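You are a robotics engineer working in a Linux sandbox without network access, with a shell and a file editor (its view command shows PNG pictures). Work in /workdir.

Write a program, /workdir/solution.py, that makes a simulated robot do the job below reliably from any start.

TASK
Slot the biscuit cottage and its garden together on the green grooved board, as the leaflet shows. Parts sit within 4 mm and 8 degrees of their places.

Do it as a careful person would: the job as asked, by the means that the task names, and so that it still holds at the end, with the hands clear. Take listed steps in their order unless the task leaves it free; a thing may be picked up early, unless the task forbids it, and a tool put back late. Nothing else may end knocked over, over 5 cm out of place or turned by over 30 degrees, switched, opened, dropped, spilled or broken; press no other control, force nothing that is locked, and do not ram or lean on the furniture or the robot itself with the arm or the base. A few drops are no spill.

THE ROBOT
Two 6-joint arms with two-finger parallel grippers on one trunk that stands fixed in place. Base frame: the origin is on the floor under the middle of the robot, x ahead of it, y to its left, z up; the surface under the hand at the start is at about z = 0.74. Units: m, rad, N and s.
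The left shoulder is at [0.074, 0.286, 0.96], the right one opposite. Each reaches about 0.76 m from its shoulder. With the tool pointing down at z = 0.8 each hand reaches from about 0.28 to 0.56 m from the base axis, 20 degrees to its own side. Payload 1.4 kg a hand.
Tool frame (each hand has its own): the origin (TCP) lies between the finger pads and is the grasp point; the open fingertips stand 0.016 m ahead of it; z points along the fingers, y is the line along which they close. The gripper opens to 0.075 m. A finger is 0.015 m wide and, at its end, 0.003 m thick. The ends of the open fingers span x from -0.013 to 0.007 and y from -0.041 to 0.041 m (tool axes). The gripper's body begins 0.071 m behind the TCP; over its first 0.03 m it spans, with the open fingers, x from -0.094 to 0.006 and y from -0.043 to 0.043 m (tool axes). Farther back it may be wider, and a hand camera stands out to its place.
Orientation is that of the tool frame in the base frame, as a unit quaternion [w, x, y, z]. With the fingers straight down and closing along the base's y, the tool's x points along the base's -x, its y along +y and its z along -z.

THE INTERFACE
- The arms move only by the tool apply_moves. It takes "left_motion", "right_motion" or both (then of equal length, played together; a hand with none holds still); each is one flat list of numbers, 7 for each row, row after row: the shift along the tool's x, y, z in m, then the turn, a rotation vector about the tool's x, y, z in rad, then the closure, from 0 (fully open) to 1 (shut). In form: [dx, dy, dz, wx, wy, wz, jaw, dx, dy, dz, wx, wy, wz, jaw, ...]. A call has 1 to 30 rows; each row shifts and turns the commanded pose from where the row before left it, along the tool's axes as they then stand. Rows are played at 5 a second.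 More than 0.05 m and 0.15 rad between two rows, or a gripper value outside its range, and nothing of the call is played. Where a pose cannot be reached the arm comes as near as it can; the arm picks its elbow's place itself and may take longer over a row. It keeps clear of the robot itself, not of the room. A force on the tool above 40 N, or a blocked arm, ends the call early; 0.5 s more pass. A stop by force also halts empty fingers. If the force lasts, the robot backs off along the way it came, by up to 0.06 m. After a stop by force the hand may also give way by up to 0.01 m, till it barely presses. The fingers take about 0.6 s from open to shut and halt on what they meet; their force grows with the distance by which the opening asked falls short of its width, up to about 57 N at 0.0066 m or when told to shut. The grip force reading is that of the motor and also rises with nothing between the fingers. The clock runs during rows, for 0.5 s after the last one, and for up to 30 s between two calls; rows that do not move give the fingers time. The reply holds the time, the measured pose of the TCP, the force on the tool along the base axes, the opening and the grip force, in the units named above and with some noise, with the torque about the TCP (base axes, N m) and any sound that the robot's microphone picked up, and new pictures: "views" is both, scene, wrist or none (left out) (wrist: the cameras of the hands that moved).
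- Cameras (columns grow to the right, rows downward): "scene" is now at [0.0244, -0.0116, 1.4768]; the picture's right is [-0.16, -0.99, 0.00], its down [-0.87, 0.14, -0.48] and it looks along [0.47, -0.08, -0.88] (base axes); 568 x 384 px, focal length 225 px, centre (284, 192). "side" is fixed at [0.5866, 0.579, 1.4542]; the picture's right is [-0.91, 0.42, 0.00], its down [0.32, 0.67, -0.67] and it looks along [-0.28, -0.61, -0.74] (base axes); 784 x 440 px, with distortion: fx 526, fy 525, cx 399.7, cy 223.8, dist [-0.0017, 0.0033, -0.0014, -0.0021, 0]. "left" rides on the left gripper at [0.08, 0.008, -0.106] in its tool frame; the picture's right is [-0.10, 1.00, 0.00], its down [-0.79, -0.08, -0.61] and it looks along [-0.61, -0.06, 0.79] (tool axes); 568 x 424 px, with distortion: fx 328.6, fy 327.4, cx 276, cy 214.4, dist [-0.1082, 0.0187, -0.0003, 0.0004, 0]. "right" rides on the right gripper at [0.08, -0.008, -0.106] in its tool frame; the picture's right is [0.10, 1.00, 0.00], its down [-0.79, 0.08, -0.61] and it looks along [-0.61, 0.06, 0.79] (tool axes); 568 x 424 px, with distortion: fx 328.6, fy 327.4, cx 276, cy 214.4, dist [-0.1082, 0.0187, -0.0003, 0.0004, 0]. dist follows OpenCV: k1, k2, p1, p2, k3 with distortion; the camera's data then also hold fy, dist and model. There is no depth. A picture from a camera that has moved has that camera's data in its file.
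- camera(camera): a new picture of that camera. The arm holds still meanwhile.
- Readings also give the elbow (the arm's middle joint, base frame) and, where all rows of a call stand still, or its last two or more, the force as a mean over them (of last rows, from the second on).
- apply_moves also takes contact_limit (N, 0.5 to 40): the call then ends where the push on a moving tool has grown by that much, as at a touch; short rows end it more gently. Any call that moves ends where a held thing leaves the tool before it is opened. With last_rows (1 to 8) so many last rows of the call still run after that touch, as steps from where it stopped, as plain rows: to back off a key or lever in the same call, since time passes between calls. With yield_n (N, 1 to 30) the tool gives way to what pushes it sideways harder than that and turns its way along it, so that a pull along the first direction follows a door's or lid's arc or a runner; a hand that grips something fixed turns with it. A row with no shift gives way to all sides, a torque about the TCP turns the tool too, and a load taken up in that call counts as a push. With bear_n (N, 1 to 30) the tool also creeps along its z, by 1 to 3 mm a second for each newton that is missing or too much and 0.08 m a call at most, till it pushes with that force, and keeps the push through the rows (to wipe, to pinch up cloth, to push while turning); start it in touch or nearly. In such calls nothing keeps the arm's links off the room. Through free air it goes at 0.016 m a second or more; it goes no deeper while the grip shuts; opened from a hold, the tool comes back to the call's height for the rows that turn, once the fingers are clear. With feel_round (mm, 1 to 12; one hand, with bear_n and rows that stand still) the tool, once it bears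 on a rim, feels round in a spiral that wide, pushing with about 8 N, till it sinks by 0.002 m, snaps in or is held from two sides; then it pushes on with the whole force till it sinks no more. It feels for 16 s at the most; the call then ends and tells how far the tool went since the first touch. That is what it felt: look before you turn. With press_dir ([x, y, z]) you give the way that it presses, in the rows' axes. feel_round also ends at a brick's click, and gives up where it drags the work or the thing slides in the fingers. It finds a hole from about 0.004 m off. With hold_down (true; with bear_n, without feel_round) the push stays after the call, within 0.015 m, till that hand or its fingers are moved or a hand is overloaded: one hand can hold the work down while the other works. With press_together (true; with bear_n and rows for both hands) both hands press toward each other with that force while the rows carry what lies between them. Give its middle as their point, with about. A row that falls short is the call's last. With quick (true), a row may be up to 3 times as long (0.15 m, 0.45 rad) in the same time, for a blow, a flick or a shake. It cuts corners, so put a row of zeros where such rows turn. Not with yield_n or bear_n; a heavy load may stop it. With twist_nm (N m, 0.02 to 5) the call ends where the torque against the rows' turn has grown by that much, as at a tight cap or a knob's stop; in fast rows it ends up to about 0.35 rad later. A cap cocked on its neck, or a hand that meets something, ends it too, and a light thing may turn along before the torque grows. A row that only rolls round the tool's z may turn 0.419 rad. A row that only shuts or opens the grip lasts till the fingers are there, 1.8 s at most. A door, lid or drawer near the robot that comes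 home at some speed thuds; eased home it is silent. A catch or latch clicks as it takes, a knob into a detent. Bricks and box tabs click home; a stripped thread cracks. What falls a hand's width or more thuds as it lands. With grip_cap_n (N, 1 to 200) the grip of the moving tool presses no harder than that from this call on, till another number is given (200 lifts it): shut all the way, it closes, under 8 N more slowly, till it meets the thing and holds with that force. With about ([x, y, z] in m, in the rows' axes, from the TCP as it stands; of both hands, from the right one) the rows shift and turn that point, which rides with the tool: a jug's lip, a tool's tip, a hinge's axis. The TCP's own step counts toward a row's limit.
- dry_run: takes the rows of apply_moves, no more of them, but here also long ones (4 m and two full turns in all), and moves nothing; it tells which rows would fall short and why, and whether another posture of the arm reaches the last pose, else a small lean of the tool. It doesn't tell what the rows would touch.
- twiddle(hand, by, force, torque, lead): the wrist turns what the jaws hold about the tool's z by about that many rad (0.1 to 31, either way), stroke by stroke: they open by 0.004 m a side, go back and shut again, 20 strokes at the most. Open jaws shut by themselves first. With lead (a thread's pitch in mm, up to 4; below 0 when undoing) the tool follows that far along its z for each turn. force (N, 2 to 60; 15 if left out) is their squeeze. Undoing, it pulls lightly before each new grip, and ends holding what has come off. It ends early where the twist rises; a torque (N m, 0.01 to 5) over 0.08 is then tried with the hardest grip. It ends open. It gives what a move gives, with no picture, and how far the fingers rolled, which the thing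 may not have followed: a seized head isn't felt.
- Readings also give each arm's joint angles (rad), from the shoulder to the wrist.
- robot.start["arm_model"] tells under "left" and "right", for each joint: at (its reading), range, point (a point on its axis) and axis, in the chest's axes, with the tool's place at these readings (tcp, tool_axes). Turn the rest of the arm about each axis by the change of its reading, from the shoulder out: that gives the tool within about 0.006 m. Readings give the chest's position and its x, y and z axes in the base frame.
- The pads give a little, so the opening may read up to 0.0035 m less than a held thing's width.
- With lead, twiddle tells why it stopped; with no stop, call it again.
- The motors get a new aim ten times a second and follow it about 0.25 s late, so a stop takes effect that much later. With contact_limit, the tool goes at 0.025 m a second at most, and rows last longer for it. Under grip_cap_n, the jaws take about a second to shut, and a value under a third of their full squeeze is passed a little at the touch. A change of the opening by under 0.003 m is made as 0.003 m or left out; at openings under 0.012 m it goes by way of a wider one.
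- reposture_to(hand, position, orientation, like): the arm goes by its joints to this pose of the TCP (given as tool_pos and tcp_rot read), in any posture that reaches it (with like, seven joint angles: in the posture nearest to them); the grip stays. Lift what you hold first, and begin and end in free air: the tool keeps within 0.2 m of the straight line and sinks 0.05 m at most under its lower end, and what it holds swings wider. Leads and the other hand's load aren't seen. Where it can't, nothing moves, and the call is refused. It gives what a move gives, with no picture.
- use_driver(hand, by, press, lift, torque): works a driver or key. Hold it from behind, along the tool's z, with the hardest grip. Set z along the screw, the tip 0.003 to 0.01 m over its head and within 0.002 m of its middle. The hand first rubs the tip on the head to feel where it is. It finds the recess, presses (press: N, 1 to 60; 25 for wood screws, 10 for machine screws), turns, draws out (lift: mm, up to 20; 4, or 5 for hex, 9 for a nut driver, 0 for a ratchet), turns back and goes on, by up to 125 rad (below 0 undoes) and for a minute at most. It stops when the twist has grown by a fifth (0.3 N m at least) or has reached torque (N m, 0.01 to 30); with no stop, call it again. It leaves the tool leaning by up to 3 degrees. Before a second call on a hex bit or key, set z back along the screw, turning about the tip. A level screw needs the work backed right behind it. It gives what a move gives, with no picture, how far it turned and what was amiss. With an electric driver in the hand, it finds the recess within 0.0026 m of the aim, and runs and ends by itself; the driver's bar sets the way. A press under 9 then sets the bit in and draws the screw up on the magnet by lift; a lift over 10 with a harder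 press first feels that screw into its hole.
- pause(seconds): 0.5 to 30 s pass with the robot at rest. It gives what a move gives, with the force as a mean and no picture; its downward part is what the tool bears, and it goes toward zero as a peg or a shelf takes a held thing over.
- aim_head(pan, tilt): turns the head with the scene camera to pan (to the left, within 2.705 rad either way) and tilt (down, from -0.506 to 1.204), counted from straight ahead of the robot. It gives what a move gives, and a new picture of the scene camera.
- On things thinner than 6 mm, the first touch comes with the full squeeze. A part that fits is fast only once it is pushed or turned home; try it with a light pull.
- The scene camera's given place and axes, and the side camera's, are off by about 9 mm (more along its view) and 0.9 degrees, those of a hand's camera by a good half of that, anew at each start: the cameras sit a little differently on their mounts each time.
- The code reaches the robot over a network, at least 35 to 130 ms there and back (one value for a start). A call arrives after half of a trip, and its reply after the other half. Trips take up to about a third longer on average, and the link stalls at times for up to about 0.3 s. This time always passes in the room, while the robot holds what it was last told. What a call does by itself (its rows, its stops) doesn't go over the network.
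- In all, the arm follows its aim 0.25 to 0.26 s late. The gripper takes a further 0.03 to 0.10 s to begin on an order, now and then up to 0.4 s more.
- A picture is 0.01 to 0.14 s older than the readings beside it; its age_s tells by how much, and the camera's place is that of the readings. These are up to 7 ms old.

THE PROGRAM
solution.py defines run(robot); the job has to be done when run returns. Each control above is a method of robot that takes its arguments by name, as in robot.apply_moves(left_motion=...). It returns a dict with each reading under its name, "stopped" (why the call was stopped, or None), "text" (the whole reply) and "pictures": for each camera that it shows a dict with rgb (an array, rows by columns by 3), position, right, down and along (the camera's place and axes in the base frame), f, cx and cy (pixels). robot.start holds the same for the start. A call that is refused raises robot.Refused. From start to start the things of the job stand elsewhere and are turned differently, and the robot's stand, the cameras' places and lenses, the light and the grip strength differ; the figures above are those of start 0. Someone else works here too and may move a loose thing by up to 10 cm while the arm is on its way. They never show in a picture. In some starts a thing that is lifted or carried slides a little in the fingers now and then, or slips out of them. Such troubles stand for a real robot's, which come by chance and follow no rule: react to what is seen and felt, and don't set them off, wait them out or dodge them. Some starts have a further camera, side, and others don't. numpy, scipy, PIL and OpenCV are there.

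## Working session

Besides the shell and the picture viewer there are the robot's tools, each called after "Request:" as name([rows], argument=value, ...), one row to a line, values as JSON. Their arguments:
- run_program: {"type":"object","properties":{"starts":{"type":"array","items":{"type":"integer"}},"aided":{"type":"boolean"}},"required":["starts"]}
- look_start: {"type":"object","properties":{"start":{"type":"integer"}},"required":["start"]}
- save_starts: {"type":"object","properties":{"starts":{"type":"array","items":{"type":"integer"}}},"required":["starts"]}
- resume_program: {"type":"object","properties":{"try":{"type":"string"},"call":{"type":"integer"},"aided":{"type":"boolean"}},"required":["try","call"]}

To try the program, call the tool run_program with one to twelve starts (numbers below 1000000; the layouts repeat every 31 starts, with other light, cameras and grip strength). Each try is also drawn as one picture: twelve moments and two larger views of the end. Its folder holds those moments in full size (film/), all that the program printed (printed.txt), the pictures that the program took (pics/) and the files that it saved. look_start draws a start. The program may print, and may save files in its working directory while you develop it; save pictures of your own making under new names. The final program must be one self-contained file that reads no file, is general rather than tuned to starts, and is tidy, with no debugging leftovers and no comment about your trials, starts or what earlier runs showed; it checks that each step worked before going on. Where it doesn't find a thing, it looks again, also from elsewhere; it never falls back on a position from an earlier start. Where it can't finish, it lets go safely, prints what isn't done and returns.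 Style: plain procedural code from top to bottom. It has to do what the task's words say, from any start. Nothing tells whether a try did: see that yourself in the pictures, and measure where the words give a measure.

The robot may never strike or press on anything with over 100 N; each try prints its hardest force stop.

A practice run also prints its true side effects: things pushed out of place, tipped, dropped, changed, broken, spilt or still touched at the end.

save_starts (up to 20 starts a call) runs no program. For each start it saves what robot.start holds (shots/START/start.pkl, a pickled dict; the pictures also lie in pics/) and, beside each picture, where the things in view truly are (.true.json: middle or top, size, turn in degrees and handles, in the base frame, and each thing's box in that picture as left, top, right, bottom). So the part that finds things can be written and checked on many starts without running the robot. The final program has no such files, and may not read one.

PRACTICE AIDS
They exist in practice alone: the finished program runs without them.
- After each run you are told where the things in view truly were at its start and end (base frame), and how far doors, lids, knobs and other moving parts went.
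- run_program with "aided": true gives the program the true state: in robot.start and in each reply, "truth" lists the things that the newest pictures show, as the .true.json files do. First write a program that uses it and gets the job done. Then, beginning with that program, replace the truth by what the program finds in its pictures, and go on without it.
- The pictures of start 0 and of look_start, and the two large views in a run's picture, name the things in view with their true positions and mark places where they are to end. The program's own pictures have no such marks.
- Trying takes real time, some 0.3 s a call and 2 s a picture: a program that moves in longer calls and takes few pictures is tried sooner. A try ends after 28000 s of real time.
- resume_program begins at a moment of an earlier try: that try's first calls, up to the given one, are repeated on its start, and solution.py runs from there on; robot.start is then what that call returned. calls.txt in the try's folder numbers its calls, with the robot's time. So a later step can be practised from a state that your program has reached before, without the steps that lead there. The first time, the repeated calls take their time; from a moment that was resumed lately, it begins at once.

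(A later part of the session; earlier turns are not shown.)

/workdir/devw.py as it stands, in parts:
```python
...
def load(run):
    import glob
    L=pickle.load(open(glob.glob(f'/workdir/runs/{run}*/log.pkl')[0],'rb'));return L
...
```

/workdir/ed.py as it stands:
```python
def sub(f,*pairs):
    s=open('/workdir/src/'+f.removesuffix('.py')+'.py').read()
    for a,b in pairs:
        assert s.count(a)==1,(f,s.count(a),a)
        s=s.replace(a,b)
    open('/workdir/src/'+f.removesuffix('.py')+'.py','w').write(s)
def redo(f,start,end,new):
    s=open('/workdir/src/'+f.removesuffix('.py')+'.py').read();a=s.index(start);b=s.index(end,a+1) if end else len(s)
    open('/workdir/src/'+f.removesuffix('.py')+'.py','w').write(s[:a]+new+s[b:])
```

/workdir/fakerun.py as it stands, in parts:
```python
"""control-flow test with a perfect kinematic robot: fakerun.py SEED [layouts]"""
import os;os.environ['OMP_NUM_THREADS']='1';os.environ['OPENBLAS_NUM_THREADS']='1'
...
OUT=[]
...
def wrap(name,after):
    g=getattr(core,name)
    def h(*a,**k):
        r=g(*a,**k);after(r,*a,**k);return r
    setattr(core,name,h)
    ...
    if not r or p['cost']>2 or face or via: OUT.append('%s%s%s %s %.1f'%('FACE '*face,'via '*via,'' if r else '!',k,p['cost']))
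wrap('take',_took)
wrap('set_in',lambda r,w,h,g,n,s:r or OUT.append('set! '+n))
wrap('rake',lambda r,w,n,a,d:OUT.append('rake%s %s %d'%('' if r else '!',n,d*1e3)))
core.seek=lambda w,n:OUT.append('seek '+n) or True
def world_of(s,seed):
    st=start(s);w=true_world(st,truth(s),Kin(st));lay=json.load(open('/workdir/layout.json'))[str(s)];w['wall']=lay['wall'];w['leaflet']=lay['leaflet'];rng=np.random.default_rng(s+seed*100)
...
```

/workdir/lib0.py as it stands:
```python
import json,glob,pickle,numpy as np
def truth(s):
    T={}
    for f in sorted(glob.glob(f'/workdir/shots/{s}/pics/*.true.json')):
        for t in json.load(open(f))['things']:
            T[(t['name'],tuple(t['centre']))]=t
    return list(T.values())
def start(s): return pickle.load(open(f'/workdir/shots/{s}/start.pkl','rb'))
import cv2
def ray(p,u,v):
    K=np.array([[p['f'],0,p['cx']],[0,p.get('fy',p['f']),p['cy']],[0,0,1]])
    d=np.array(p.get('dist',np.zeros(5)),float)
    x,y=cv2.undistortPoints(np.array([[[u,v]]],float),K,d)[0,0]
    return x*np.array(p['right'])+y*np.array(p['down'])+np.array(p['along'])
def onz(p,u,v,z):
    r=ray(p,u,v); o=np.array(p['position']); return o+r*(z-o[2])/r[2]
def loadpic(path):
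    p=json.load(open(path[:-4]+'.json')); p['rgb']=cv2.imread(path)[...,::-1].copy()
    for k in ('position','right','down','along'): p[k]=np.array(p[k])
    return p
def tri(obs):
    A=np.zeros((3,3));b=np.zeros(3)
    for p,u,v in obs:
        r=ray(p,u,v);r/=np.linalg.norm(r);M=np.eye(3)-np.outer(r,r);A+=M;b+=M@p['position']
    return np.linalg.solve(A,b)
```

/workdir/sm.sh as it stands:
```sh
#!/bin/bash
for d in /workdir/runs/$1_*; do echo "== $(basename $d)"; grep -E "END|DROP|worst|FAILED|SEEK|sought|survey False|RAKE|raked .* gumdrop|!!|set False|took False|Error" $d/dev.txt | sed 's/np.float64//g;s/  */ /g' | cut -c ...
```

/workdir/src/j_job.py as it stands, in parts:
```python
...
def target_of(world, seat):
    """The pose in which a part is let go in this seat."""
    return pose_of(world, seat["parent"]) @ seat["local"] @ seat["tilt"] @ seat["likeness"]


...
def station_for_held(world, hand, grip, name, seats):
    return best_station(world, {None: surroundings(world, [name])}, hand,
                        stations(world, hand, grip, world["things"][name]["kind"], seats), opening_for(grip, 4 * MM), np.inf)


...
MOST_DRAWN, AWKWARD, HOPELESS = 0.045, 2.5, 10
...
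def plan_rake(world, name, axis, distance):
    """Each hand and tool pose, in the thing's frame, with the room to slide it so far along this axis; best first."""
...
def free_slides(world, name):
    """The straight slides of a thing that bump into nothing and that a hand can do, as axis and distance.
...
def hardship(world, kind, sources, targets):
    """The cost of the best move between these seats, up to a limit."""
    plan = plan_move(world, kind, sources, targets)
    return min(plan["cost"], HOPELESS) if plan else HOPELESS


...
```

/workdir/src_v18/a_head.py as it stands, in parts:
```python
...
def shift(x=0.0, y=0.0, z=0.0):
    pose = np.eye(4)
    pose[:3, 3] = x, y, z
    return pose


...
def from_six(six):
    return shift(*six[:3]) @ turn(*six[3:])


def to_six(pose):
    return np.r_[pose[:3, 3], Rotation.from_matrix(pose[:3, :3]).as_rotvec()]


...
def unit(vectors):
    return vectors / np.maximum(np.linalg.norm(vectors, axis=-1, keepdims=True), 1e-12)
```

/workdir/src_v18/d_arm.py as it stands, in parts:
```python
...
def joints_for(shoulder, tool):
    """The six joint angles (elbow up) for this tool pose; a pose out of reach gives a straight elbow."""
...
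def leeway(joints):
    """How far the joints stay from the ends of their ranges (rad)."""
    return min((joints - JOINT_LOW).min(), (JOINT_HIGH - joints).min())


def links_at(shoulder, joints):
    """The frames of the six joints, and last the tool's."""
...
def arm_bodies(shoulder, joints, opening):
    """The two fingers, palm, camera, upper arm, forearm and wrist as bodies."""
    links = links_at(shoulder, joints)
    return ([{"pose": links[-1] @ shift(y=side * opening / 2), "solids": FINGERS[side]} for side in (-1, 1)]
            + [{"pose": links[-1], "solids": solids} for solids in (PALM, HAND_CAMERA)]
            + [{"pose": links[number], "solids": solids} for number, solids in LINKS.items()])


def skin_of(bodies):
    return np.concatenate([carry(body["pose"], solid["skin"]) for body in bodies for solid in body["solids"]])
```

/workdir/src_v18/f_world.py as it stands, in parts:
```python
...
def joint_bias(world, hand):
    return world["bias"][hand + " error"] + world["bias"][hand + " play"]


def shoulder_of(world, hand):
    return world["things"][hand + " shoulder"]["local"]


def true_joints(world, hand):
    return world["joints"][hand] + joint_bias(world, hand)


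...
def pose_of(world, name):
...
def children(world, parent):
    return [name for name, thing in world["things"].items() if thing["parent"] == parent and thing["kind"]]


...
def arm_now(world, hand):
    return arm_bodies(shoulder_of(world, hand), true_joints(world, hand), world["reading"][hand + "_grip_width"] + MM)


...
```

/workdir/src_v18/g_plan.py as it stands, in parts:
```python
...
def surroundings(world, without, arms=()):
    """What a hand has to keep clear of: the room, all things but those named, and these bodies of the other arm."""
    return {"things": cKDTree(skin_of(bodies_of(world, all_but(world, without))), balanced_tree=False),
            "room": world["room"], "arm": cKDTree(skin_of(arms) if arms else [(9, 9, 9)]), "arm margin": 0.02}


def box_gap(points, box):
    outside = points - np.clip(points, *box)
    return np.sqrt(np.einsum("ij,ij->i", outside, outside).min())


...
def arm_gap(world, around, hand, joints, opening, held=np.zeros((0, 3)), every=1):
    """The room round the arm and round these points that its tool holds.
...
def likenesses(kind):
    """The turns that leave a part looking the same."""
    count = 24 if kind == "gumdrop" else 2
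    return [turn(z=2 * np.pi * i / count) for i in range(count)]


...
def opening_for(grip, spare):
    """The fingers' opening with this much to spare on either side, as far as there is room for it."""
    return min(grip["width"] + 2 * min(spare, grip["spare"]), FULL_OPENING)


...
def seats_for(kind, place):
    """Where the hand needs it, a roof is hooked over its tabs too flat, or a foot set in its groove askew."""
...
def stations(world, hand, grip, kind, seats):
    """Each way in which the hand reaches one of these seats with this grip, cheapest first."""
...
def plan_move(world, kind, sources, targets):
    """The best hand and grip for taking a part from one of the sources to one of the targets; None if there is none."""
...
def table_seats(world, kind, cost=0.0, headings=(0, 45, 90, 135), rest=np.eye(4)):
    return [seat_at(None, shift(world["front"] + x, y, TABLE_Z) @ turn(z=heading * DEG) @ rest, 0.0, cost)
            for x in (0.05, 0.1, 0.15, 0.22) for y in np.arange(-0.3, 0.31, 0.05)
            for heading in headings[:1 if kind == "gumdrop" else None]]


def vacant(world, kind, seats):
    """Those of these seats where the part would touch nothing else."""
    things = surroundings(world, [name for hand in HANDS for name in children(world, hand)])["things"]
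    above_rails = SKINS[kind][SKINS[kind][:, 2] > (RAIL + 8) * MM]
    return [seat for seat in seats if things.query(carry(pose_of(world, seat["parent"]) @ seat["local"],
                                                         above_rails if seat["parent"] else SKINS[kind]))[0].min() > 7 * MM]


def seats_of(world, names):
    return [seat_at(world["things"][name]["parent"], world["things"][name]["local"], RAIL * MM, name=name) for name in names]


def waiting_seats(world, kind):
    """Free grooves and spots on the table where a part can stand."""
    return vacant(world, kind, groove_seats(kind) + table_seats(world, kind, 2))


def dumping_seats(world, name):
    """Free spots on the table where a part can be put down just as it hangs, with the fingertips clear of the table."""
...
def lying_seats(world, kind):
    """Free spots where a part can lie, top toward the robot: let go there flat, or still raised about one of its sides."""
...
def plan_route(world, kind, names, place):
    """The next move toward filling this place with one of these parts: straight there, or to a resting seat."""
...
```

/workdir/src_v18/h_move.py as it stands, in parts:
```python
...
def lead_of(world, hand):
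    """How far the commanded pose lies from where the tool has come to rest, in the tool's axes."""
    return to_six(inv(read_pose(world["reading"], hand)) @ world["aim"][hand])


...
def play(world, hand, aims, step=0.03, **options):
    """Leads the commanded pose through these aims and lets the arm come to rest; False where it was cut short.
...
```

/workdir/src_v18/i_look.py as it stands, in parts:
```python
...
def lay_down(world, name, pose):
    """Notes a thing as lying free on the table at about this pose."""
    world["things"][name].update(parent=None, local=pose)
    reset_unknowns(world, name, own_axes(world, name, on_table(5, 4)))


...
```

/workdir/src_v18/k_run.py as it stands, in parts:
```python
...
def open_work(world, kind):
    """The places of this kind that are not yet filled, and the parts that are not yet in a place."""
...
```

```bash
cd /workdir; cat > /tmp/r11.py <<'E'
import sys,pickle,glob,time; sys.path.insert(0,'/workdir')
from core import *
L=pickle.load(open(glob.glob('/workdir/runs/080_start235/log.pkl')[0],'rb'))
name='cleft tree 8';h='right'
for n in (21,31,41,47):
    w=L[n].get('after') or L[n]['world']
    grip=dict(GRIPS['cleft tree'][0],width=.043,tool=inv(w['things'][name]['local']))
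    print(n,'lean',np.round(np.degrees(np.arccos(-grip['tool'][2,2]))),np.round(grip['tool'][:3,3]*1e3),'front',round(w['front'],3))
    for label,seats in (('target',seats_for('cleft tree',PLACES['cleft tree'][0])),('wait',waiting_seats(w,'cleft tree')),('dump',dumping_seats(w,name)),('lie',lying_seats(w,'cleft tree'))):
        t=time.time();f=stations(w,h,grip,'cleft tree',seats);s=station_for_held(w,h,grip,name,seats)
        print('   ',label,len(seats),len(f),s and (round(s['cost'],2),s['parent'],np.round(s['local'][:3,3]*1e3),np.round(np.degrees(to_six(s['tilt'])[3]))),'%.1fs'%(time.time()-t))
E
python3 /tmp/r11.py | cut -c1-200; sed 's/np.float64//g;s/  */ /g' runs/080_start235/dev.txt | grep -n "!!"; sed -n 41,90p devrun.py | cut -c1-250
```

```text
21 lean 41.0 [ 0.  0. 66.] front 0.327
    target 5 0 None 0.0s
    wait 45 44 (0.0, 'board', array([-81.,  36.,   5.]), np.float64(0.0)) 0.0s
    dump 82 83 (0.0, None, array([ 377., -293.,  741.]), np.float64(0.0)) 0.0s
    lie 162 34 (1.0, None, array([ 399., -222.,  744.]), np.float64(-30.0)) 0.1s
31 lean 46.0 [-0.  1. 60.] front 0.327
    target 5 0 None 0.0s
    wait 44 43 (0.0, 'board', array([-81.,  36.,   5.]), np.float64(0.0)) 0.1s
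    dump 78 74 (0.0, None, array([ 377., -299.,  740.]), np.float64(0.0)) 0.1s
    lie 162 27 (1.0, None, array([ 399., -222.,  744.]), np.float64(-30.0)) 0.2s
41 lean 68.0 [ 0. -0. 57.] front 0.327
    target 5 5 (np.float64(2.09), 'board', array([82., 56.,  5.]), np.float64(-4.0)) 0.1s
    wait 45 43 (0.0, 'board', array([-81.,  36.,   5.]), np.float64(0.0)) 0.1s
    dump 79 52 (0.0, None, array([ 376., -292.,  741.]), np.float64(0.0)) 0.1s
    lie 162 15 (1.0, None, array([ 399., -172.,  744.]), np.float64(-30.0)) 0.1s
47 lean 121.0 [ 0.  0. 58.] front 0.327
    target 5 0 None 0.0s
    wait 45 0 None 0.0s
    dump 59 30 None 0.2s
    lie 153 0 None 0.0s
        import traceback;traceback.print_exc(file=sys.stdout);traceback.print_exc(file=out)
    finally:
        pickle.dump(LOG,open('log.pkl','wb'));pickle.dump(STEPS,open('steps.pkl','wb'));sys.stdout=out
        pickle.dump([x for h in HANDS for x in [e for e in LOG if e['camera']==h][:1]],open('lens.pkl','wb'))
def desc(p):
    T=p['grip']['tool'];return '%s %s %s%+d at %s tilt %d cost %.1f to %s %s'%(p['pick']['name'],p['hand'],'face' if p['grip']['width']<.012 else 'edge',round(np.degrees(np.arctan2(T[2,0],-T[2,2]))),f(T[:3,3],n=0),round(to_six(p['place']['tilt'])[3]/
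_take=core.take
def take_(w,p):
    say('TAKE',desc(p),'call',w['robot'].n);r=_take(w,p);say(' took',r,w['reading'][p['hand']+'_grip_width'],w['reading'][p['hand']+'_gripper_force'],'call',w['robot'].n);return r
core.take=take_
def _set(r,w,h,g,n,seat):
    k=w['things'][n]['kind'];say(' set',r,n,'misfit',f(min(dev_misfit(w,n,q) for q in PLACES[k]),1),'pre',' '.join(TR),'call',w['robot'].n,'t',w['reading']['t']);TR.clear()
_seek=core.seek
def seek_(w,n):
    b=pose_of(w,n)[:3,3];say('SEEK',n,f(b,n=0),'call',w['robot'].n);r=_seek(w,n);say(' sought',r,n,f(pose_of(w,n)[:3,3],n=0));return r
core.seek=seek_
_rake=core.rake
def rake_(w,n,t,d):
    say('RAKE',n,six(to_six(pose_of(w,n))),'way',f(pose_of(w,n)[:2,:3]@t,1,2),f(d),'call',w['robot'].n);r=_rake(w,n,t,d);say(' raked',r,n,six(to_six(pose_of(w,n))));return r
core.rake=rake_
wrap('table_sightings',lambda r,w,v,n,*a:say('   sight',n,[(round(float(s),2),*f(p[:2,3],n=0).tolist()) for s,p in r]))
wrap('set_in',_set)
_off=core.offset_from;TR=[]
def off_(w,n,t,way):
    r=_off(w,n,t,way);h=w['things'][n]['parent'];e='%.1f/%.1f/%.0f'%(r[0]*1e3,r[1]*1e3,-(pose_of(w,h)[:3,:3]@core.lead_of(w,h)[:3])@way*1e3)
    if not TR or TR[-1]!=e: TR.append(e)
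    return r
core.offset_from=off_
def _low(r,*a): say('  lower',r,' '.join(TR));TR.clear()
wrap('lower',_low)
def _lin(r,*a): say('  line',r,' '.join(TR));TR.clear()
wrap('line_up',_lin)
wrap('sway',lambda r,*a:TR.append('W'))
wrap('watch',lambda r,w,h,n,*a,**k:say('  watch',h,r,'dist',f(np.linalg.norm((pose_of(w,h+' camera')-pose_of(w,n[0]))[:3,3]),n=0)))
STEPS=[]
_open=core.open_work
def open_(w,k):
    if not STEPS or STEPS[-1]['call']!=w['robot'].n: STEPS.append({'call':w['robot'].n,'kind':k,'world':snap(w)})
    return _open(w,k)
core.open_work=open_
def restore(robot,run,call):
    import glob
    d=glob.glob(f'/workdir/runs/{run}*/')[0];S=[s for s in pickle.load(open(d+'steps.pkl','rb')) if s['call']==call][0]
    w=S['world'];w.setdefault('drawn',np.zeros(3));w.setdefault('front',.2);w.setdefault('adrift',set());w['robot']=robot;robot.n=call;w['lens']={}
    for h in HANDS:
        q=dict(next(x for x in pickle.load(open(d+'lens.pkl','rb')) if x['camera']==h)['pic']);q['rgb']=cv2.imdecode(q['rgb'],1);w['lens'][h]=make_view(q);LOG.append({'camera':h,'pic':dict(q,rgb=cv2.imencode('.png',q['rgb'])[1]),'world':snap(w)})
    return w,S['kind']
def true_off(w,name):
    '''true minus estimated place of a part's middle against the board (board axes, mm)'''
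    T=w['robot'].truth
```

```bash
cd /workdir; sed 's/np.float64//g;s/  */ /g' runs/080_start274/dev.txt | cut -c1-170 | awk '/1800 RAKE/{p=1} p' | head -12; sed 's/np.float64//g;s/  */ /g' runs/080_start274/dev.txt | grep "TAKE\|RAKE\|raked" | cut -c1-150 | tail -14
```

```text
1800 RAKE board [314.6 -38. 740.1] [ -0.1 0.1 -159. ] way [0.93 0.36] 70.0 call 709
1803 raked False board [314.6 -38. 740.1] [ -0.1 0.1 -159. ]
1803 REVIEW call 709
1809 watch left False dist 437.0
1818 travel left True [0.334 0.334 1.143] lead [-3.6 0.4 -3.1] [-0.3 -0.5 -0.4] call 711
1824 travel right True [0.289 0.006 0.899] lead [-0.2 -1.8 0.4] [-0. -0.4 0.2] call 713
1824 watch right True dist 286.0
1826 pic 178 right board 0.72 rel 0.9 own [0.2 0.1 0. ] [-0. -0. -0.1] 
1826 pic 178 right fence 1 0.93 rel 0.2 own [-0. -0.1 -0.1] [ 0.1 -0. -0. ] 
1826 pic 178 right fence 2 0.89 rel 0.4 own [-0.2 -0.2 -0.1] [ 0.2 -0.1 0.1] 
1826 pic 178 right fence 3 0.66 rel 0.3 own [-0. -0.2 0. ] [-0.6 0. -0.3] 
1826 pic 178 right fence 4 0.96 rel 0.2 own [-0.1 0. 0. ] [-0.1 0. -0.1] 
 745 TAKE frog 7 right edge+0 at [-0. -0. 44.] tilt 0 cost 0.0 to board [ 62. -34.] call 358
 862 TAKE gumdrop 2 right edge+0 at [-0. 0. 18.] tilt 0 cost 0.0 to board [-45. 1.] call 426
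1121 RAKE gumdrop 1 [ 479.9 -427.6 740. ] [-0. -0. -0.] way [-1. -0.] 200.0 call 452
1163 raked True gumdrop 1 [ 277.3 -424.2 740. ] [-0. -0. -0.]
1164 TAKE gumdrop 1 right edge+35 at [ 6. 0. 18.] tilt 0 cost 0.5 to board [-45. 70.] call 471
1215 TAKE gate 5 right edge-7 at [-0. -1. 33.] tilt 0 cost 0.0 to board [ 0. -92.] call 497
1333 TAKE fence 4 right edge+0 at [-0. -0. 31.] tilt 0 cost 2.0 to board [132. -40.] call 542
1472 TAKE fence 1 right edge-14 at [-0. -1. 37.] tilt 0 cost 2.2 to board [ 72. -92.] call 590
1595 RAKE board [384. -3. 740.] [ -0.1 0.1 -161.3] way [-0.95 -0.32] 80.0 call 614
1662 raked True board [315.7 -37.4 740.1] [ -0.1 0.1 -158.9]
1663 TAKE fence 2 right edge-7 at [-0. -1. 31.] tilt 0 cost 0.3 to board [-132. -40.] call 630
1724 TAKE fence 3 right edge+7 at [ 0. 1. 31.] tilt 0 cost 0.5 to board [-72. -92.] call 668
1800 RAKE board [314.6 -38. 740.1] [ -0.1 0.1 -159. ] way [0.93 0.36] 70.0 call 709
1803 raked False board [314.6 -38. 740.1] [ -0.1 0.1 -159. ]
```

```bash
cd /workdir; python3 - <<'E'
from ed import sub
sub('g_plan',
('''def strain(world, hand, tool):
    """The cost of a tool pose near the arm's limits; infinite beyond them."""
    joints = joints_for(shoulder_of(world, hand), tool) - joint_bias(world, hand)
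''','''def read_joints(world, hand, tool):
    """What the joints read when the tool truly stands at this pose."""
    return joints_for(shoulder_of(world, hand), tool) - joint_bias(world, hand)


def strain(world, hand, tool):
    """The cost of a tool pose near the arm's limits; infinite beyond them."""
    joints = read_joints(world, hand, tool)
'''),
('just as it hangs, with the fingertips clear of the table.','just as it hangs, with the hand clear of the table.'),
('''    tips = skin_of(arm_now(world, world["things"][name]["parent"])[:2])[:, 2].min()
    tilt = inv(rest) @ shift(z=max(skin[:, 2].min() - tips + 2 * MM, 0)) @ rest''',
'''    lowest = skin_of(arm_now(world, world["things"][name]["parent"])[:4])[:, 2].min()
    tilt = inv(rest) @ shift(z=max(skin[:, 2].min() - lowest + 2 * MM, 0)) @ rest'''))
sub('h_move',
('''def glide(world, hand, goal, step=6 * MM):
''','''def nearest_aim(world, hand, goal):
    """The pose to command for this tool pose; one beyond the arm's length is drawn in toward the shoulder."""
    inward = unit((shoulder_of(world, hand) - goal)[:3, 3] * (1, 1, 0))
    for back in np.arange(0, 0.1, MM):
        joints = read_joints(world, hand, shift(*inward * back) @ goal)
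        if joints[2] > JOINT_LOW[2]:
            break
    return links_at(SHOULDER[hand], np.clip(joints, JOINT_LOW, JOINT_HIGH))[-1]


def glide(world, hand, goal, step=6 * MM):
'''),
('''    joints = np.clip(joints_for(shoulder_of(world, hand), goal) - joint_bias(world, hand), JOINT_LOW, JOINT_HIGH)
    return play(world, hand, [links_at(SHOULDER[hand], joints)[-1] @ from_six(lead)], step)''',
'''    return play(world, hand, [nearest_aim(world, hand, goal) @ from_six(lead)], step)'''))
sub('j_job',
('''def set_in(world, hand, grip, name, seat):
''','''def needs_new_plan(world, hand, grip, name, seat, way):
    """Whether the held part has slid far in the fingers, or the arm can no longer bring it to the seat."""
    held = world["things"][name]["local"]
    tools = [shift(*way * rise) @ target_of(world, seat) @ inv(held) for rise in (0, seat["entry"] + 4 * MM)]
    return (np.linalg.norm(to_six(held @ grip["tool"]) * (1, 1, 1, 0.06, 0.06, 0.06)) > 12 * MM
            or min(leeway(read_joints(world, hand, tool)) for tool in tools) < 0)


def set_in(world, hand, grip, name, seat):
'''),
('''        if np.linalg.norm(to_six(world["things"][name]["local"] @ grip["tool"]) * (1, 1, 1, 0.06, 0.06, 0.06)) > 12 * MM:
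            return False
        aim''','''        if needs_new_plan(world, hand, grip, name, seat, way):
            return False
        aim'''),
('''            too_far = name == "board" and np.linalg.norm(world["drawn"] + home[:3, :3] @ axis * distance) > MOST_DRAWN
            options.append((cost + (0.7 + too_far if distance else 0), axis, distance))''',
'''            drawn = np.linalg.norm(world["drawn"] + home[:3, :3] @ axis * distance) * (name == "board")
            options.append((cost + (0.7 + max(drawn - MOST_DRAWN, 0) / 0.035 if distance else 0), axis, distance))'''))
E
python3 /tmp/r11.py | tail -5 | cut -c1-200; grep -n "joints_for(shoulder_of(world, hand), .*) - joint_bias" src/*.py | cut -c1-150; grep -n "def arm_now" -A5 src/*.py | cut -c1-160
```

```text
47 lean 121.0 [ 0.  0. 58.] front 0.327
    target 5 0 None 0.0s
    wait 45 0 None 0.0s
    dump 59 30 (0.0, None, array([ 351., -303.,  744.]), np.float64(0.0)) 0.0s
    lie 153 0 None 0.1s
src/g_plan.py:85:    return joints_for(shoulder_of(world, hand), tool) - joint_bias(world, hand)
src/f_world.py:136:def arm_now(world, hand):
src/f_world.py-137-    return arm_bodies(shoulder_of(world, hand), true_joints(world, hand), world["reading"][hand + "_grip_width"] + MM)
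src/f_world.py-138-
src/f_world.py-139-
src/f_world.py-140-def occluders(world, camera, names):
src/f_world.py-141-    """Everything but these things that may stand in the camera's way."""
```

```bash
cd /workdir; cat > /tmp/r12.py <<'E'
"""scan all dev logs: how often was the elbow near/over its limit, and big leads"""
import sys,glob,re
for d in sorted(glob.glob('/workdir/runs/0[67]*/dev.txt')+glob.glob('/workdir/runs/08*/dev.txt')):
    out=[]
    for l in open(d):
        if re.search(r' (line|lower) ',l):
            m=[float(x) for x in re.findall(r'/[-\d.]+/(-?\d+)',l)]
            if m and max(m)>24: out.append('%s:%d'%(l.split()[0]+l.split()[1]+l.split()[2],max(m)))
    if out: print(d.split('/')[-2],out[:6])
E
python3 /tmp/r12.py | cut -c1-200 | tail -30
```

```text
076_start164 ['223lineFalse:27', '253lineFalse:27']
078_start212 ['557lineFalse:50', '1841lineFalse:40', '1901lineFalse:40', '1980lineFalse:38', '2045lineTrue:33']
080_start235 ['240lineFalse:67', '270lineFalse:69']
```

```bash
cd /workdir; cat > /tmp/r13.py <<'E'
import sys,pickle,glob; sys.path.insert(0,'/workdir')
from core import *
for run in ('076_start164','078_start212'):
    L=pickle.load(open(f'/workdir/runs/{run}/log.pkl','rb'));last=-9
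    for n,e in enumerate(L):
        w=e['world']
        for h in HANDS:
            ld=np.linalg.norm(lead_of(w,h)[:3])
            if ld>0.022 and children(w,h):
                if n-last>1: print(run,n,e['call'],h,children(w,h),'j',np.round(true_joints(w,h)-joint_bias(w,h),2),'aim j',np.round(joints_for(SHOULDER[h],w['aim'][h]),2),'lead %.0f'%(ld*1e3))
                last=n
E
python3 /tmp/r13.py | cut -c1-220; sed 's/np.float64//g;s/  */ /g' runs/078_start212/dev.txt | grep -E "TAKE|line False|set (False|True)|lower False" | cut -c1-170 | awk '$1>480 && $1<640 || $1>1750 && $1<2100'
```

```text
076_start164 23 61 right ['cleft tree 8'] j [ 0.52  1.32  0.49  0.91  0.84 -0.98] aim j [ 0.51  1.35  0.5   0.94  0.82 -0.99] lead 27
078_start212 67 278 left ['roof 1'] j [-0.36  1.38  0.36  1.23 -0.98  0.59] aim j [-0.37  1.42  0.42  1.28 -0.92  0.59] lead 53
078_start212 147 584 right ['fence 1'] j [ 0.75  1.32  0.46  1.15 -0.09  0.42] aim j [ 0.76  1.37  0.5   1.21 -0.08  0.42] lead 46
 493 set True gable 4 misfit [0.2 0.3] pre -0.1/0.6/1 call 259 t 489.9
 493 TAKE roof 1 left edge-49 at [ 3. 0. 15.] tilt 0 cost 2.4 to board [-80. 36.] call 259
 557 line False 23.5/6.6/1 10.3/7.4/50 -41.6/29.0/13 -42.2/30.5/12 -42.8/30.0/11 -43.2/30.4/10 -43.1/30.4/10 -43.1/30.3/10
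1841 line False 19.4/4.7/2 -1.9/22.3/30 -1.8/20.5/40 -2.0/20.8/40 -2.1/20.8/40 -2.1/20.9/40 -2.0/21.0/40
1901 line False 1.1/19.8/40 -5.6/25.2/36 -5.7/25.2/36 -5.8/25.4/36 -6.4/25.8/36 -7.6/24.9/35 -7.2/23.6/35
1980 line False 1.4/18.1/35 -2.3/33.7/37 -3.1/33.4/37 -2.8/30.7/38 -4.4/31.8/35 -4.5/31.6/35 -4.5/35.8/35 -4.6/35.9/35 -10.5/48.6/29
2064 set False fence 1 misfit [26.8 5.2] pre 9.3/3.9/1 call 665 t 1264.9
```

```bash
cd /workdir; cat > /tmp/r14.py <<'E'
import sys,pickle,glob,re; sys.path.insert(0,'/workdir')
from core import *
rows=[]
for d in sorted(glob.glob('/workdir/runs/07[0-8]*/log.pkl')+glob.glob('/workdir/runs/080*/log.pkl')):
    try: L=pickle.load(open(d,'rb'))
    except Exception: continue
    cur={}
    for n,e in enumerate(L):
        w=e['world']
        for h in HANDS:
            c=children(w,h)
            if c:
                key=(h,c[0]);j=true_joints(w,h)-joint_bias(w,h)
                if key not in cur or n-cur[key]['last']>6:
                    cur[key]={'run':d.split('/')[-2],'name':c[0],'elbow':j[2],'lee':leeway(j),'n':0,'min':9};rows.append(cur[key])
                cur[key]['n']+=1;cur[key]['last']=n;cur[key]['min']=min(cur[key]['min'],j[2])
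print(len(rows))
E_=np.array([r['elbow'] for r in rows]);N=np.array([r['n'] for r in rows])
for a,b in ((0,.55),(.55,.6),(.6,.65),(.65,.7),(.7,.8),(.8,1),(1,4)):
    m=(E_>=a)&(E_<b)
    if m.any(): print(a,b,m.sum(),'median pics',np.median(N[m]),'>14:',(N[m]>14).sum(),'>25:',(N[m]>25).sum())
for r in rows:
    if r['elbow']<.7: print(r['run'],r['name'],'%.2f %.2f'%(r['elbow'],r['min']),r['n'])
E
python3 /tmp/r14.py | cut -c1-120 | head -60
```

```text
729
0 0.55 5 median pics 15.0 >14: 3 >25: 1
0.55 0.6 3 median pics 10.0 >14: 0 >25: 0
0.6 0.65 2 median pics 38.5 >14: 2 >25: 1
0.65 0.7 8 median pics 6.5 >14: 1 >25: 1
0.7 0.8 15 median pics 5.0 >14: 1 >25: 1
0.8 1 84 median pics 6.0 >14: 0 >25: 0
1 4 612 median pics 6.0 >14: 34 >25: 8
072_start150 roof 1 0.56 0.56 11
073_start159 pointed tree 9 0.69 0.65 8
074_start164 cleft tree 8 0.59 0.51 10
074_start165 pointed tree 9 0.52 0.50 4
076_start164 cleft tree 8 0.61 0.40 57
076_start167 fence 1 0.66 0.66 5
076_start172 roof 1 0.70 0.70 9
076_start173 cleft tree 8 0.51 0.42 15
076_start173 pointed tree 9 0.54 0.52 6
076_start174 toadstool 6 0.51 0.48 16
076_start175 fence 1 0.70 0.63 5
078_start198 fence 1 0.67 0.63 9
078_start206 fence 1 0.70 0.70 5
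078_start212 roof 1 0.62 0.36 20
078_start212 fence 1 0.48 0.37 54
080_start221 pointed tree 9 0.67 0.66 5
080_start235 cleft tree 8 0.66 0.27 28
080_start236 toadstool 6 0.59 0.59 5
```

```bash
cd /workdir; python3 - <<'E'
s=open('fakerun.py').read()
if 'EL ' not in s:
    s=s.replace("wrap('take',_took)","""wrap('take',_took)
def _el(r,w,p):
    e=[min(read_joints(w,p['hand'],t)[2] for t in p[k]['tools']) for k in('pick','place')]
    if min(e)<.64: OUT.append('EL %s %.2f/%.2f'%(w['things'][p['pick']['name']]['kind'][:6],*np.minimum(e,1)))
wrap('take',_el)""")
    open('fakerun.py','w').write(s)
E
N=0 python3 fakerun.py 5 4 18 25 26 9 19 30 29 10 11 16 17 | cut -c1-250 > /tmp/fA.txt; sort -n /tmp/fA.txt
```

```text
Still running in the background as job /tmp/bash_jobs.1000/f4624f4dafea (pid 24540).
```

```bash
cd /workdir; sort -n /tmp/fA.txt; python3 - <<'E'
from ed import sub
sub('g_plan',
('''    """The cost of a tool pose near the arm's limits; infinite beyond them."""
''','''    """The cost of a tool pose near the arm's limits; infinite beyond them.

    An almost straight elbow leaves nothing in reserve for corrections."""
'''),
('''    return 6 * max(0.0, 0.16 - spare) + 2 * max(0.0, 1.0 - joints[2]) if spare > 0.04 else np.inf''',
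'''    stretch = 2 * max(0.0, 1.0 - joints[2]) + 10 * max(0.0, 0.68 - joints[2])
    return 6 * max(0.0, 0.16 - spare) + stretch if spare > 0.04 else np.inf'''))
E
(N=0 python3 fakerun.py 5 4 18 25 26 9 19 30 29 10 11 16 17 | cut -c1-250 > /tmp/fB.txt) 
```

```text
4 0.52  -91 rake board 40|FACE  fence 1.6 62s
9 0.45    7 FACE  cleft tree 1.5|rake board 80|FACE  fence 1.6|rake board 59 122s
10 0.49  -84 EL pointe 1.00/0.61 53s
11 0.51  -96 rake board 40|rake gumdrop 2 150|FACE  fence 1.6 105s
16 0.47  -89 FACE  fence 1.6 52s
17 0.48  -92 FACE  fence 1.8 51s
18 0.52    4 rake board 80|FACE  fence 2.6|FACE  fence 1.6|rake board 60 113s
19 0.42  171 rake board 40|EL fence 1.00/0.61|FACE  fence 1.6 90s
25 0.44  178 FACE  wall 2.3|rake board 80| roof 2.4|via  gumdrop 2.7|rake board 59 113s
26 0.41 -163  roof 2.1|via  toadstool 2.2|rake gumdrop 1 150|FACE  fence 2.4|FACE  fence 1.6 145s
29 0.49  -89 gumdrop ****** 80s
30 0.48  -91  48s
```

```bash
cd /workdir; sleep 20; sort -n /tmp/fB.txt; cat /tmp/r7.py | cut -c1-220; python3 -c "
import json;l=json.load(open('layout.json'))
for k in ('29','26','11','21','12','3'): print(k,l[k])"
```

```text
4 0.52  -91 rake board 40|FACE  fence 1.6 58s
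9 0.45    7 FACE  cleft tree 1.5|rake board 80|FACE  fence 1.6|rake board 59 114s
10 0.49  -84 EL pointe 1.00/0.63 54s
11 0.51  -96 rake board 40|rake gumdrop 2 150|FACE  fence 1.6 108s
16 0.47  -89 FACE  fence 1.6 52s
17 0.48  -92 FACE  fence 1.8 54s
18 0.52    4 rake board 80|FACE  fence 2.8|FACE  fence 1.6|rake board 60 105s
19 0.42  171 rake board 40|FACE  fence 1.7|FACE  fence 1.6 85s
25 0.44  178 FACE  wall 2.3|rake board 80| roof 2.4|via  gumdrop 2.7|rake board 59 107s
26 0.41 -163  roof 2.1|via  toadstool 2.2|rake gumdrop 1 150|FACE  fence 2.4|FACE  fence 1.6 134s
29 0.49  -89 gumdrop ****** 83s
30 0.48  -91  46s
import sys; sys.path.insert(0,'/workdir')
import core
from core import *
import pickle,time,copy
def fake_rake(w,n,axis,d):
    h,t=next(plan_rake(w,n,axis,d));P=pose_of(w,n);print(' rake',(P[:2,:3]@axis).round(2),d,h[0],'z',(P@t)[:3,2].round(2),'y.ax %.2f'%abs(t[:3,1]@axis),end=';',flush=True);lay_down(w,n,P@shift(*axis*d));return True
core.rake=fake_rake
for run,xs in eval(sys.argv[1]):
  S=pickle.load(open(f'/workdir/runs/{run}/steps.pkl','rb'));G=[s['world'] for s in S if s['kind']=='gumdrop'];w0=[g for g in G if any(pose_of(g,m)[1,3]<g["wall"]+.04 for m in g["things"] if "gumdrop" in m)][0]
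  for x in xs:
    w=copy.deepcopy(w0);places,names=open_work(w,'gumdrop');n=min(names,key=lambda n:pose_of(w,n)[1,3]);t=time.time()
    if x: lay_down(w,n,shift(*x,TABLE_Z) if isinstance(x,tuple) else shift(x,w["wall"]+.0122,TABLE_Z))
    print(run,x,end=':')
    for i in range(4):
        mind_wall(w)
        p=plan_route(w,'gumdrop',[n],places[0]);print(' plan',p and '%.1f%s'%(p['cost'],'r'*p['grip']['rough']),end=';',flush=True)
        if p and p['cost']<=AWKWARD or not ease_reach(w,'gumdrop',[n],places[0]): break
    print(' %ds'%(time.time()-t),flush=True)
29 {'wall': -0.445, 'leaflet': -0.13399999999999956, 'gum': [[0.765, -0.265], [0.359, -0.258]]}
26 {'wall': -0.445, 'leaflet': -0.15099999999999958, 'gum': [[0.47, -0.422], [0.255, -0.242]]}
11 {'wall': -0.495, 'leaflet': -0.25399999999999967, 'gum': [[0.326, -0.342], [0.47, -0.475]]}
21 {'wall': -0.495, 'leaflet': -0.25, 'gum': [[0.378, -0.481], [0.201, -0.001]]}
12 {'wall': -0.495, 'leaflet': -0.24299999999999966, 'gum': [[0.283, -0.297], [0.58, -0.477]]}
3 {'wall': -0.445, 'leaflet': -0.32699999999999974, 'gum': [[0.459, -0.406], [0.24, -0.315]]}
```

```bash
cd /workdir; cat > /tmp/r15.py <<'E'
import sys,pickle,glob,time; sys.path.insert(0,'/workdir')
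from core import *
from devw import start
st=start(0);print([np.round(j['range'],2).tolist() for j in st['arm_model']['right']['joints']] if 'joints' in st['arm_model']['right'] else st['arm_model']['right'])
w=pickle.load(open('/tmp/fail_5_29.pkl','rb'))
n='gumdrop 1';P=pose_of(w,n);print(P[:3,3],'bias',np.round(np.degrees(joint_bias(w,'right')),1),np.round((shoulder_of(w,'right')-SHOULDER['right'])[:3,3]*1e3,1))
best=[]
for g in GRIPS['gumdrop']:
    for lk in likenesses('gumdrop'):
        t=P@lk@g['tool'];j=read_joints(w,'right',t);best.append((leeway(j),np.round(j,2),g['rough'],round(np.degrees(np.arccos(-t[2,2])))))
best.sort(key=lambda b:-b[0]);print(best[:4])
for back in (0,3,6,10,15,20):
    lay_down(w,n,shift(P[0,3]-back*MM,P[1,3],TABLE_Z));t=time.time()
    p=plan_route(w,'gumdrop',[n],PLACES['gumdrop'][0]);print(back,p and round(p['cost'],1),[(np.round(a[:2],2).tolist(),d) for a,d in islice(free_slides(w,n),3)],'%ds'%(time.time()-t))
E
python3 /tmp/r15.py | cut -c1-420
```

```text
{'at': [0.29967, 0.2611, 0.0, 1.54689, 1.32889, 1.56451, 0.30194], 'range': [[-2.58309, 3.01942], [-1.53589, 2.05949], [0.0, 0.0], [0.03491, 3.05433], [-1.53589, 1.53589], [0.03491, 3.10669], [-2.05949, 2.05949]], 'point': [[0.06, -0.3, -0.0409], [0.0791, -0.2941, 0.0], [0.0791, -0.2941, 0.0], [0.1442, -0.274, 0.255], [0.3852, -0.1995, 0.2558], [0.4233, -0.1878, 0.182], [0.3857, -0.1992, 0.1465]], 'axis': [[0.0, 0.0,
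[ 0.765 -0.265  0.74 ] bias [-0.6 -1.2 -0.2 -1.1  1.  -1.3] [ -9.1   6.1 -11.8]
[(np.float64(0.23612384588992258), array([ 0.05,  1.43,  0.69,  0.07, -0.11,  0.43]), True, 58), (np.float64(0.22616449917228582), array([ 0.07,  1.43,  0.68,  0.07, -0.01, -0.33]), True, 58), (np.float64(0.17753137076964604), array([ 0.01,  1.45,  0.63,  0.12,  0.26, -0.51]), True, 58), (np.float64(0.12843396863107231), array([ 0.04,  1.47,  0.58,  0.15,  0.09, -0.24]), True, 56)]
0 None [([-0.17, 0.98], 0.04), ([-0.09, 1.0], 0.04), ([0.0, 1.0], 0.04)] 36s
3 None [([-0.17, 0.98], 0.04), ([-0.09, 1.0], 0.04), ([0.0, 1.0], 0.04)] 36s
6 None [([-0.26, 0.97], 0.04), ([-0.17, 0.98], 0.04), ([-0.09, 1.0], 0.04)] 34s
10 None [([-0.26, 0.97], 0.04), ([-0.17, 0.98], 0.04), ([-0.09, 1.0], 0.04)] 36s
15 None [([-0.26, 0.97], 0.04), ([-0.17, 0.98], 0.04), ([-0.09, 1.0], 0.04)] 35s
20 None [([-0.34, 0.94], 0.04), ([-0.26, 0.97], 0.04), ([-0.17, 0.98], 0.04)] 34s
```

```bash
cd /workdir; cat > /tmp/r16.py <<'E'
import sys,pickle,glob,time; sys.path.insert(0,'/workdir')
from core import *
w=pickle.load(open('/tmp/fail_5_29.pkl','rb'))
n='gumdrop 1';P=pose_of(w,n);h='right';around=surroundings(w,[n]);rows=[]
print({k:np.round(pose_of(w,k)[:3,3],3).tolist() for k in w['things'] if k in('garden rack','gumdrop 2','board')},[(k,t['parent']) for k,t in w['things'].items() if 'gum' in k])
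for gi,g in enumerate(GRIPS['gumdrop']):
    for s in stations(w,h,g,'gumdrop',seats_of(w,[n])):
        j=joints_for(shoulder_of(w,h),s['tools'][0]);op=opening_for(g,8*MM);room=arm_gap(w,around,h,j,op)
        arm=arm_bodies(shoulder_of(w,h),j,op)
        th=[round(around['things'].query(skin_of([b]))[0].min()*1e3) for b in arm]
        bx=[round(box_gap(skin_of(arm),b)*1e3) for b in w['room'][:7]]
        rows.append((room,'%d cost %.1f/%.1f rough %d'%(gi,g['cost'],s['cost'],g['rough']),np.round(s['tools'][0][:3,2],2),th,bx))
rows.sort(key=lambda r:-r[0]);print(len(rows))
for r in rows[:8]: print('%.1f'%(r[0]*1e3),*r[1:])
t=time.time();rests=vacant(w,'gumdrop',table_seats(w,'gumdrop'));print(len(rests))
p=plan_move(w,'gumdrop',seats_of(w,[n]),rests);print(p and p['cost'])
places,names=open_work(w,'gumdrop');print(len(places),names)
for pl in PLACES['gumdrop']:
    print([ (lambda q:q and round(q['cost'],1))(plan_move(w,'gumdrop',[s],seats_for('gumdrop',pl))) for s in rests[:12]])
E
python3 /tmp/r16.py | cut -c1-260
```

```text
{'board': [0.489, -0.004, 0.74], 'garden rack': [0.524, -0.273, 0.74], 'gumdrop 2': [0.559, 0.042, 0.853]} [('gumdrop 1', None), ('gumdrop 2', 'board')]
9
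-1.5 1 cost 2.0/1.3 rough 1 [ 0.8   0.27 -0.53] [86, 53, 48, 2, 205, 107, 77] [0, 63, 223, 80, 596, 614, 83]
-1.7 4 cost 2.0/2.5 rough 1 [ 0.8  -0.27 -0.53] [53, 87, 49, 1, 198, 105, 75] [0, 62, 219, 117, 553, 578, 33]
-2.2 4 cost 2.0/2.3 rough 1 [ 0.83  0.16 -0.53] [67, 78, 59, 1, 199, 110, 79] [0, 62, 224, 97, 623, 647, 99]
-2.3 2 cost 1.1/2.0 rough 1 [ 0.82  0.13 -0.55] [79, 62, 57, 1, 202, 107, 79] [0, 63, 222, 119, 603, 620, 86]
-2.4 4 cost 2.0/0.6 rough 1 [ 0.84 -0.06 -0.53] [58, 80, 52, 1, 210, 102, 76] [0, 64, 221, 108, 591, 616, 74]
-2.5 0 cost 0.8/3.1 rough 0 [ 0.83  0.   -0.56] [73, 74, 69, 1, 197, 107, 80] [0, 62, 222, 121, 609, 634, 85]
-2.5 1 cost 2.0/0.7 rough 1 [ 0.84  0.06 -0.53] [80, 58, 52, 1, 209, 101, 76] [0, 64, 220, 118, 588, 606, 74]
-2.7 3 cost 1.1/2.7 rough 1 [ 0.82 -0.13 -0.55] [61, 80, 58, 0, 198, 105, 78] [0, 62, 221, 122, 592, 617, 73]
22
None
1 ['gumdrop 1']
[np.float64(0.3), np.float64(0.3), np.float64(0.2), np.float64(0.1), np.float64(0.0), np.float64(0.0), np.float64(0.0), np.float64(0.0), np.float64(0.0), np.float64(0.0), np.float64(0.0), np.float64(0.0)]
[np.float64(1.0), np.float64(1.0), np.float64(0.9), np.float64(0.9), np.float64(0.9), np.float64(0.9), np.float64(0.9), np.float64(0.9), np.float64(0.9), np.float64(0.9), np.float64(0.9), np.float64(0.9)]
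```

```bash
cd /workdir; cat > /tmp/r17.py <<'E'
import sys,pickle,glob,time; sys.path.insert(0,'/workdir')
from core import *
w=pickle.load(open('/tmp/fail_5_29.pkl','rb'))
n='gumdrop 1';home=w['things'][n]['local'].copy();t=time.time()
sl=list(free_slides(w,n));print(len(sl),'%ds'%(time.time()-t))
for a,d in sl:
    w['things'][n]['local']=home@shift(*a*d);s=seats_of(w,[n])
    print(np.round(home[:2,:3]@a,2),d,np.round(pose_of(w,n)[:2,3],3),round(hardship(w,'gumdrop',s,s),1),end=' | ')
E
python3 /tmp/r17.py | cut -c1-3000; grep -l . runs/0[67]*_start{29,60,91,122,153,184}/dev.txt 2>/dev/null | while read f; do echo $f; grep -E "gumdrop" $f | grep -E "TAKE|RAKE|raked" | cut -c1-130; done
```

```text
44 188s
[-0.17  0.98] 0.04 [ 0.758 -0.226] 10 | [-0.09  1.  ] 0.04 [ 0.762 -0.225] 10 | [0. 1.] 0.04 [ 0.765 -0.225] 10 | [-0. -1.] 0.04 [ 0.765 -0.305] 10 | [0.09 1.  ] 0.04 [ 0.768 -0.225] 10 | [ 0.09 -1.  ] 0.04 [ 0.768 -0.305] 10 | [0.17 0.98] 0.04 [ 0.772 -0.226] 10 | [ 0.17 -0.98] 0.04 [ 0.772 -0.304] 10 | [-0.17  0.98] 0.07 [ 0.753 -0.196] 10 | [0.26 0.97] 0.04 [ 0.775 -0.226] 10 | [ 0.26 -0.97] 0.04 [ 0.775 -0.304] 10 | [0.34 0.94] 0.04 [ 0.779 -0.227] 10 | [ 0.34 -0.94] 0.04 [ 0.779 -0.303] 10 | [-0.09  1.  ] 0.07 [ 0.759 -0.195] 10 | [0.42 0.91] 0.04 [ 0.782 -0.229] 10 | [ 0.42 -0.91] 0.04 [ 0.782 -0.301] 10 | [0.5  0.87] 0.04 [ 0.785 -0.23 ] 10 | [0. 1.] 0.07 [ 0.765 -0.195] 10 | [-0. -1.] 0.07 [ 0.765 -0.335] 10 | [ 0.5  -0.87] 0.04 [ 0.785 -0.3  ] 10 | [0.57 0.82] 0.04 [ 0.788 -0.232] 10 | [ 0.57 -0.82] 0.04 [ 0.788 -0.298] 10 | [0.64 0.77] 0.04 [ 0.791 -0.234] 10 | [ 0.64 -0.77] 0.04 [ 0.791 -0.296] 10 | [0.09 1.  ] 0.07 [ 0.771 -0.195] 10 | [ 0.09 -1.  ] 0.07 [ 0.771 -0.335] 10 | [0.71 0.71] 0.04 [ 0.793 -0.237] 10 | [ 0.71 -0.71] 0.04 [ 0.793 -0.293] 10 |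 [ 0.77 -0.64] 0.04 [ 0.796 -0.291] 10 | [0.17 0.98] 0.07 [ 0.777 -0.196] 10 | [ 0.17 -0.98] 0.07 [ 0.777 -0.334] 10 | [-0.09  1.  ] 0.11 [ 0.755 -0.155] 10 | [0.26 0.97] 0.07 [ 0.783 -0.197] 10 | [ 0.26 -0.97] 0.07 [ 0.783 -0.333] 10 | [0.34 0.94] 0.07 [ 0.789 -0.199] 10 | [ 0.34 -0.94] 0.07 [ 0.789 -0.331] 10 | [0.42 0.91] 0.07 [ 0.795 -0.202] 10 | [ 0.42 -0.91] 0.07 [ 0.795 -0.328] 10 | [0.5  0.87] 0.07 [ 0.8   -0.204] 10 | [ 0.5  -0.87] 0.07 [ 0.8   -0.326] 10 | [0.09 1.  ] 0.11 [ 0.775 -0.155] 10 | [0.57 0.82] 0.07 [ 0.805 -0.208] 10 | [0.64 0.77] 0.07 [ 0.81  -0.211] 10 | [ 0.64 -0.77] 0.07 [ 0.81  -0.319] 10 | 
runs/072_start153/dev.txt
 914 TAKE gumdrop 1 left edge-42 at [-7.  0. 17.] tilt 0 cost 0.4 to board [-45.  70.] call 412
1022 RAKE gumdrop 2 [ 760.  -273.6  740. ] [0. 0. 0.] way [-0.42  0.91] 70.0 call 441
1056  raked True gumdrop 2 [ 731.5 -208.2  740. ] [ 0. -0. -0.]
1056 TAKE gumdrop 2 right edge-42 at [-7.  0. 17.] tilt 0 cost 2.0 to board [-45.   1.] call 457
```

```bash
cd /workdir; python3 - <<'E'
from ed import sub
sub('j_job',
('''def ease_reach(world, kind, names, place):
''','''def overreach(world, name):
    """A cost that falls as a thing beyond the arms' reach is worked nearer."""
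    away = min(np.linalg.norm((pose_of(world, name) - SHOULDER[hand])[:2, 3]) for hand in HANDS)
    return max(away - ARM_REACH, 0) / (4 * MM)


def ease_reach(world, kind, names, place):
'''),
('''            thing["local"] = home
            drawn''','''            cost += overreach(world, name) * (picking == HOPELESS)
            thing["local"] = home
            drawn'''),
('MOST_DRAWN, AWKWARD, HOPELESS = 0.045, 2.5, 10','MOST_DRAWN, ARM_REACH, AWKWARD, HOPELESS = 0.045, 0.66, 2.5, 10'))
E
sed -n '/^def ease_reach/,/^    return False/p' src/j_job.py; cat > /tmp/r18.py <<'E'
import sys; sys.path.insert(0,'/workdir')
import core
from core import *
import pickle,time,copy
def fake_rake(w,n,axis,d):
    h,t=next(plan_rake(w,n,axis,d));P=pose_of(w,n);lay_down(w,n,P@shift(*axis*d));print(' rake',n,(P[:2,:3]@axis).round(2),d,h[0],'z',(P@t)[:3,2].round(2),'->',pose_of(w,n)[:2,3].round(3),flush=True);return True
core.rake=fake_rake
w=pickle.load(open('/tmp/fail_5_29.pkl','rb'));places,names=open_work(w,'gumdrop');n=names[0];t=time.time()
if len(sys.argv)>1: lay_down(w,n,shift(*eval(sys.argv[1]),TABLE_Z))
for i in range(8):
    p=plan_route(w,'gumdrop',[n],places[0]);print(' plan',p and '%.1f%s'%(p['cost'],'r'*p['grip']['rough']),'%ds'%(time.time()-t),flush=True)
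    if p and p['cost']<=AWKWARD or not ease_reach(w,'gumdrop',[n],places[0]): break
E
export OMP_NUM_THREADS=1 OPENBLAS_NUM_THREADS=1; (timeout 560 python3 /tmp/r18.py > /tmp/o1.txt &  timeout 560 python3 /tmp/r18.py "(0.772,-0.33)" > /tmp/o2.txt; wait); cat /tmp/o1.txt; echo; cat /tmp/o2.txt
```

```text
def ease_reach(world, kind, names, place):
    """Slides a part that is hard to pick up, or else the board, to where the hands do better; False if nothing helps."""
    targets, sources = seats_for(kind, place), seats_of(world, names)
    loose = [name for name in names if kind in RAKE_OPENING and world["things"][name]["parent"] is None]
    picking = hardship(world, kind, sources, sources) if loose else 0
    stuck = picking > DETOUR
    for name in [*loose, "board"] if picking == HOPELESS else loose if stuck else ["board"]:
        thing, options = world["things"][name], []
        home = thing["local"]
        for axis, distance in chain([(UP, 0.0)], islice(free_slides(world, name), 8)):
            thing["local"] = home @ shift(*axis * distance)
            sources = seats_of(world, [name] if name in loose else names)
            hard_end = sources if stuck else targets
            cost = min(hardship(world, kind, sources, targets), hardship(world, kind, hard_end, hard_end) + 2 * DETOUR)
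            cost += overreach(world, name) * (picking == HOPELESS)
            thing["local"] = home
            drawn = np.linalg.norm(world["drawn"] + home[:3, :3] @ axis * distance) * (name == "board")
            options.append((cost + (0.7 + max(drawn - MOST_DRAWN, 0) / 0.035 if distance else 0), axis, distance))
            if stuck and cost < 1:
                break
        for cost, axis, distance in sorted(options[1:], key=lambda option: option[0]):
            if cost < options[0][0] and rake(world, name, axis, distance):
                return True
    return False
 plan None 9s
 rake gumdrop 1 [-0.17  0.98] 0.04 r z [ 0.85  0.15 -0.5 ] -> [ 0.758 -0.226]
 plan None 60s
 rake gumdrop 1 [-0.26  0.97] 0.07 r z [ 0.84  0.22 -0.5 ] -> [ 0.74  -0.158]
 plan None 114s

 plan None 9s
 rake gumdrop 1 [-0.17 -0.98] 0.04 r z [ 0.88 -0.33 -0.34] -> [ 0.765 -0.369]
 plan None 61s
 rake gumdrop 1 [-0.26 -0.97] 0.04 r z [ 0.85 -0.41 -0.34] -> [ 0.755 -0.408]
 plan None 179s
```

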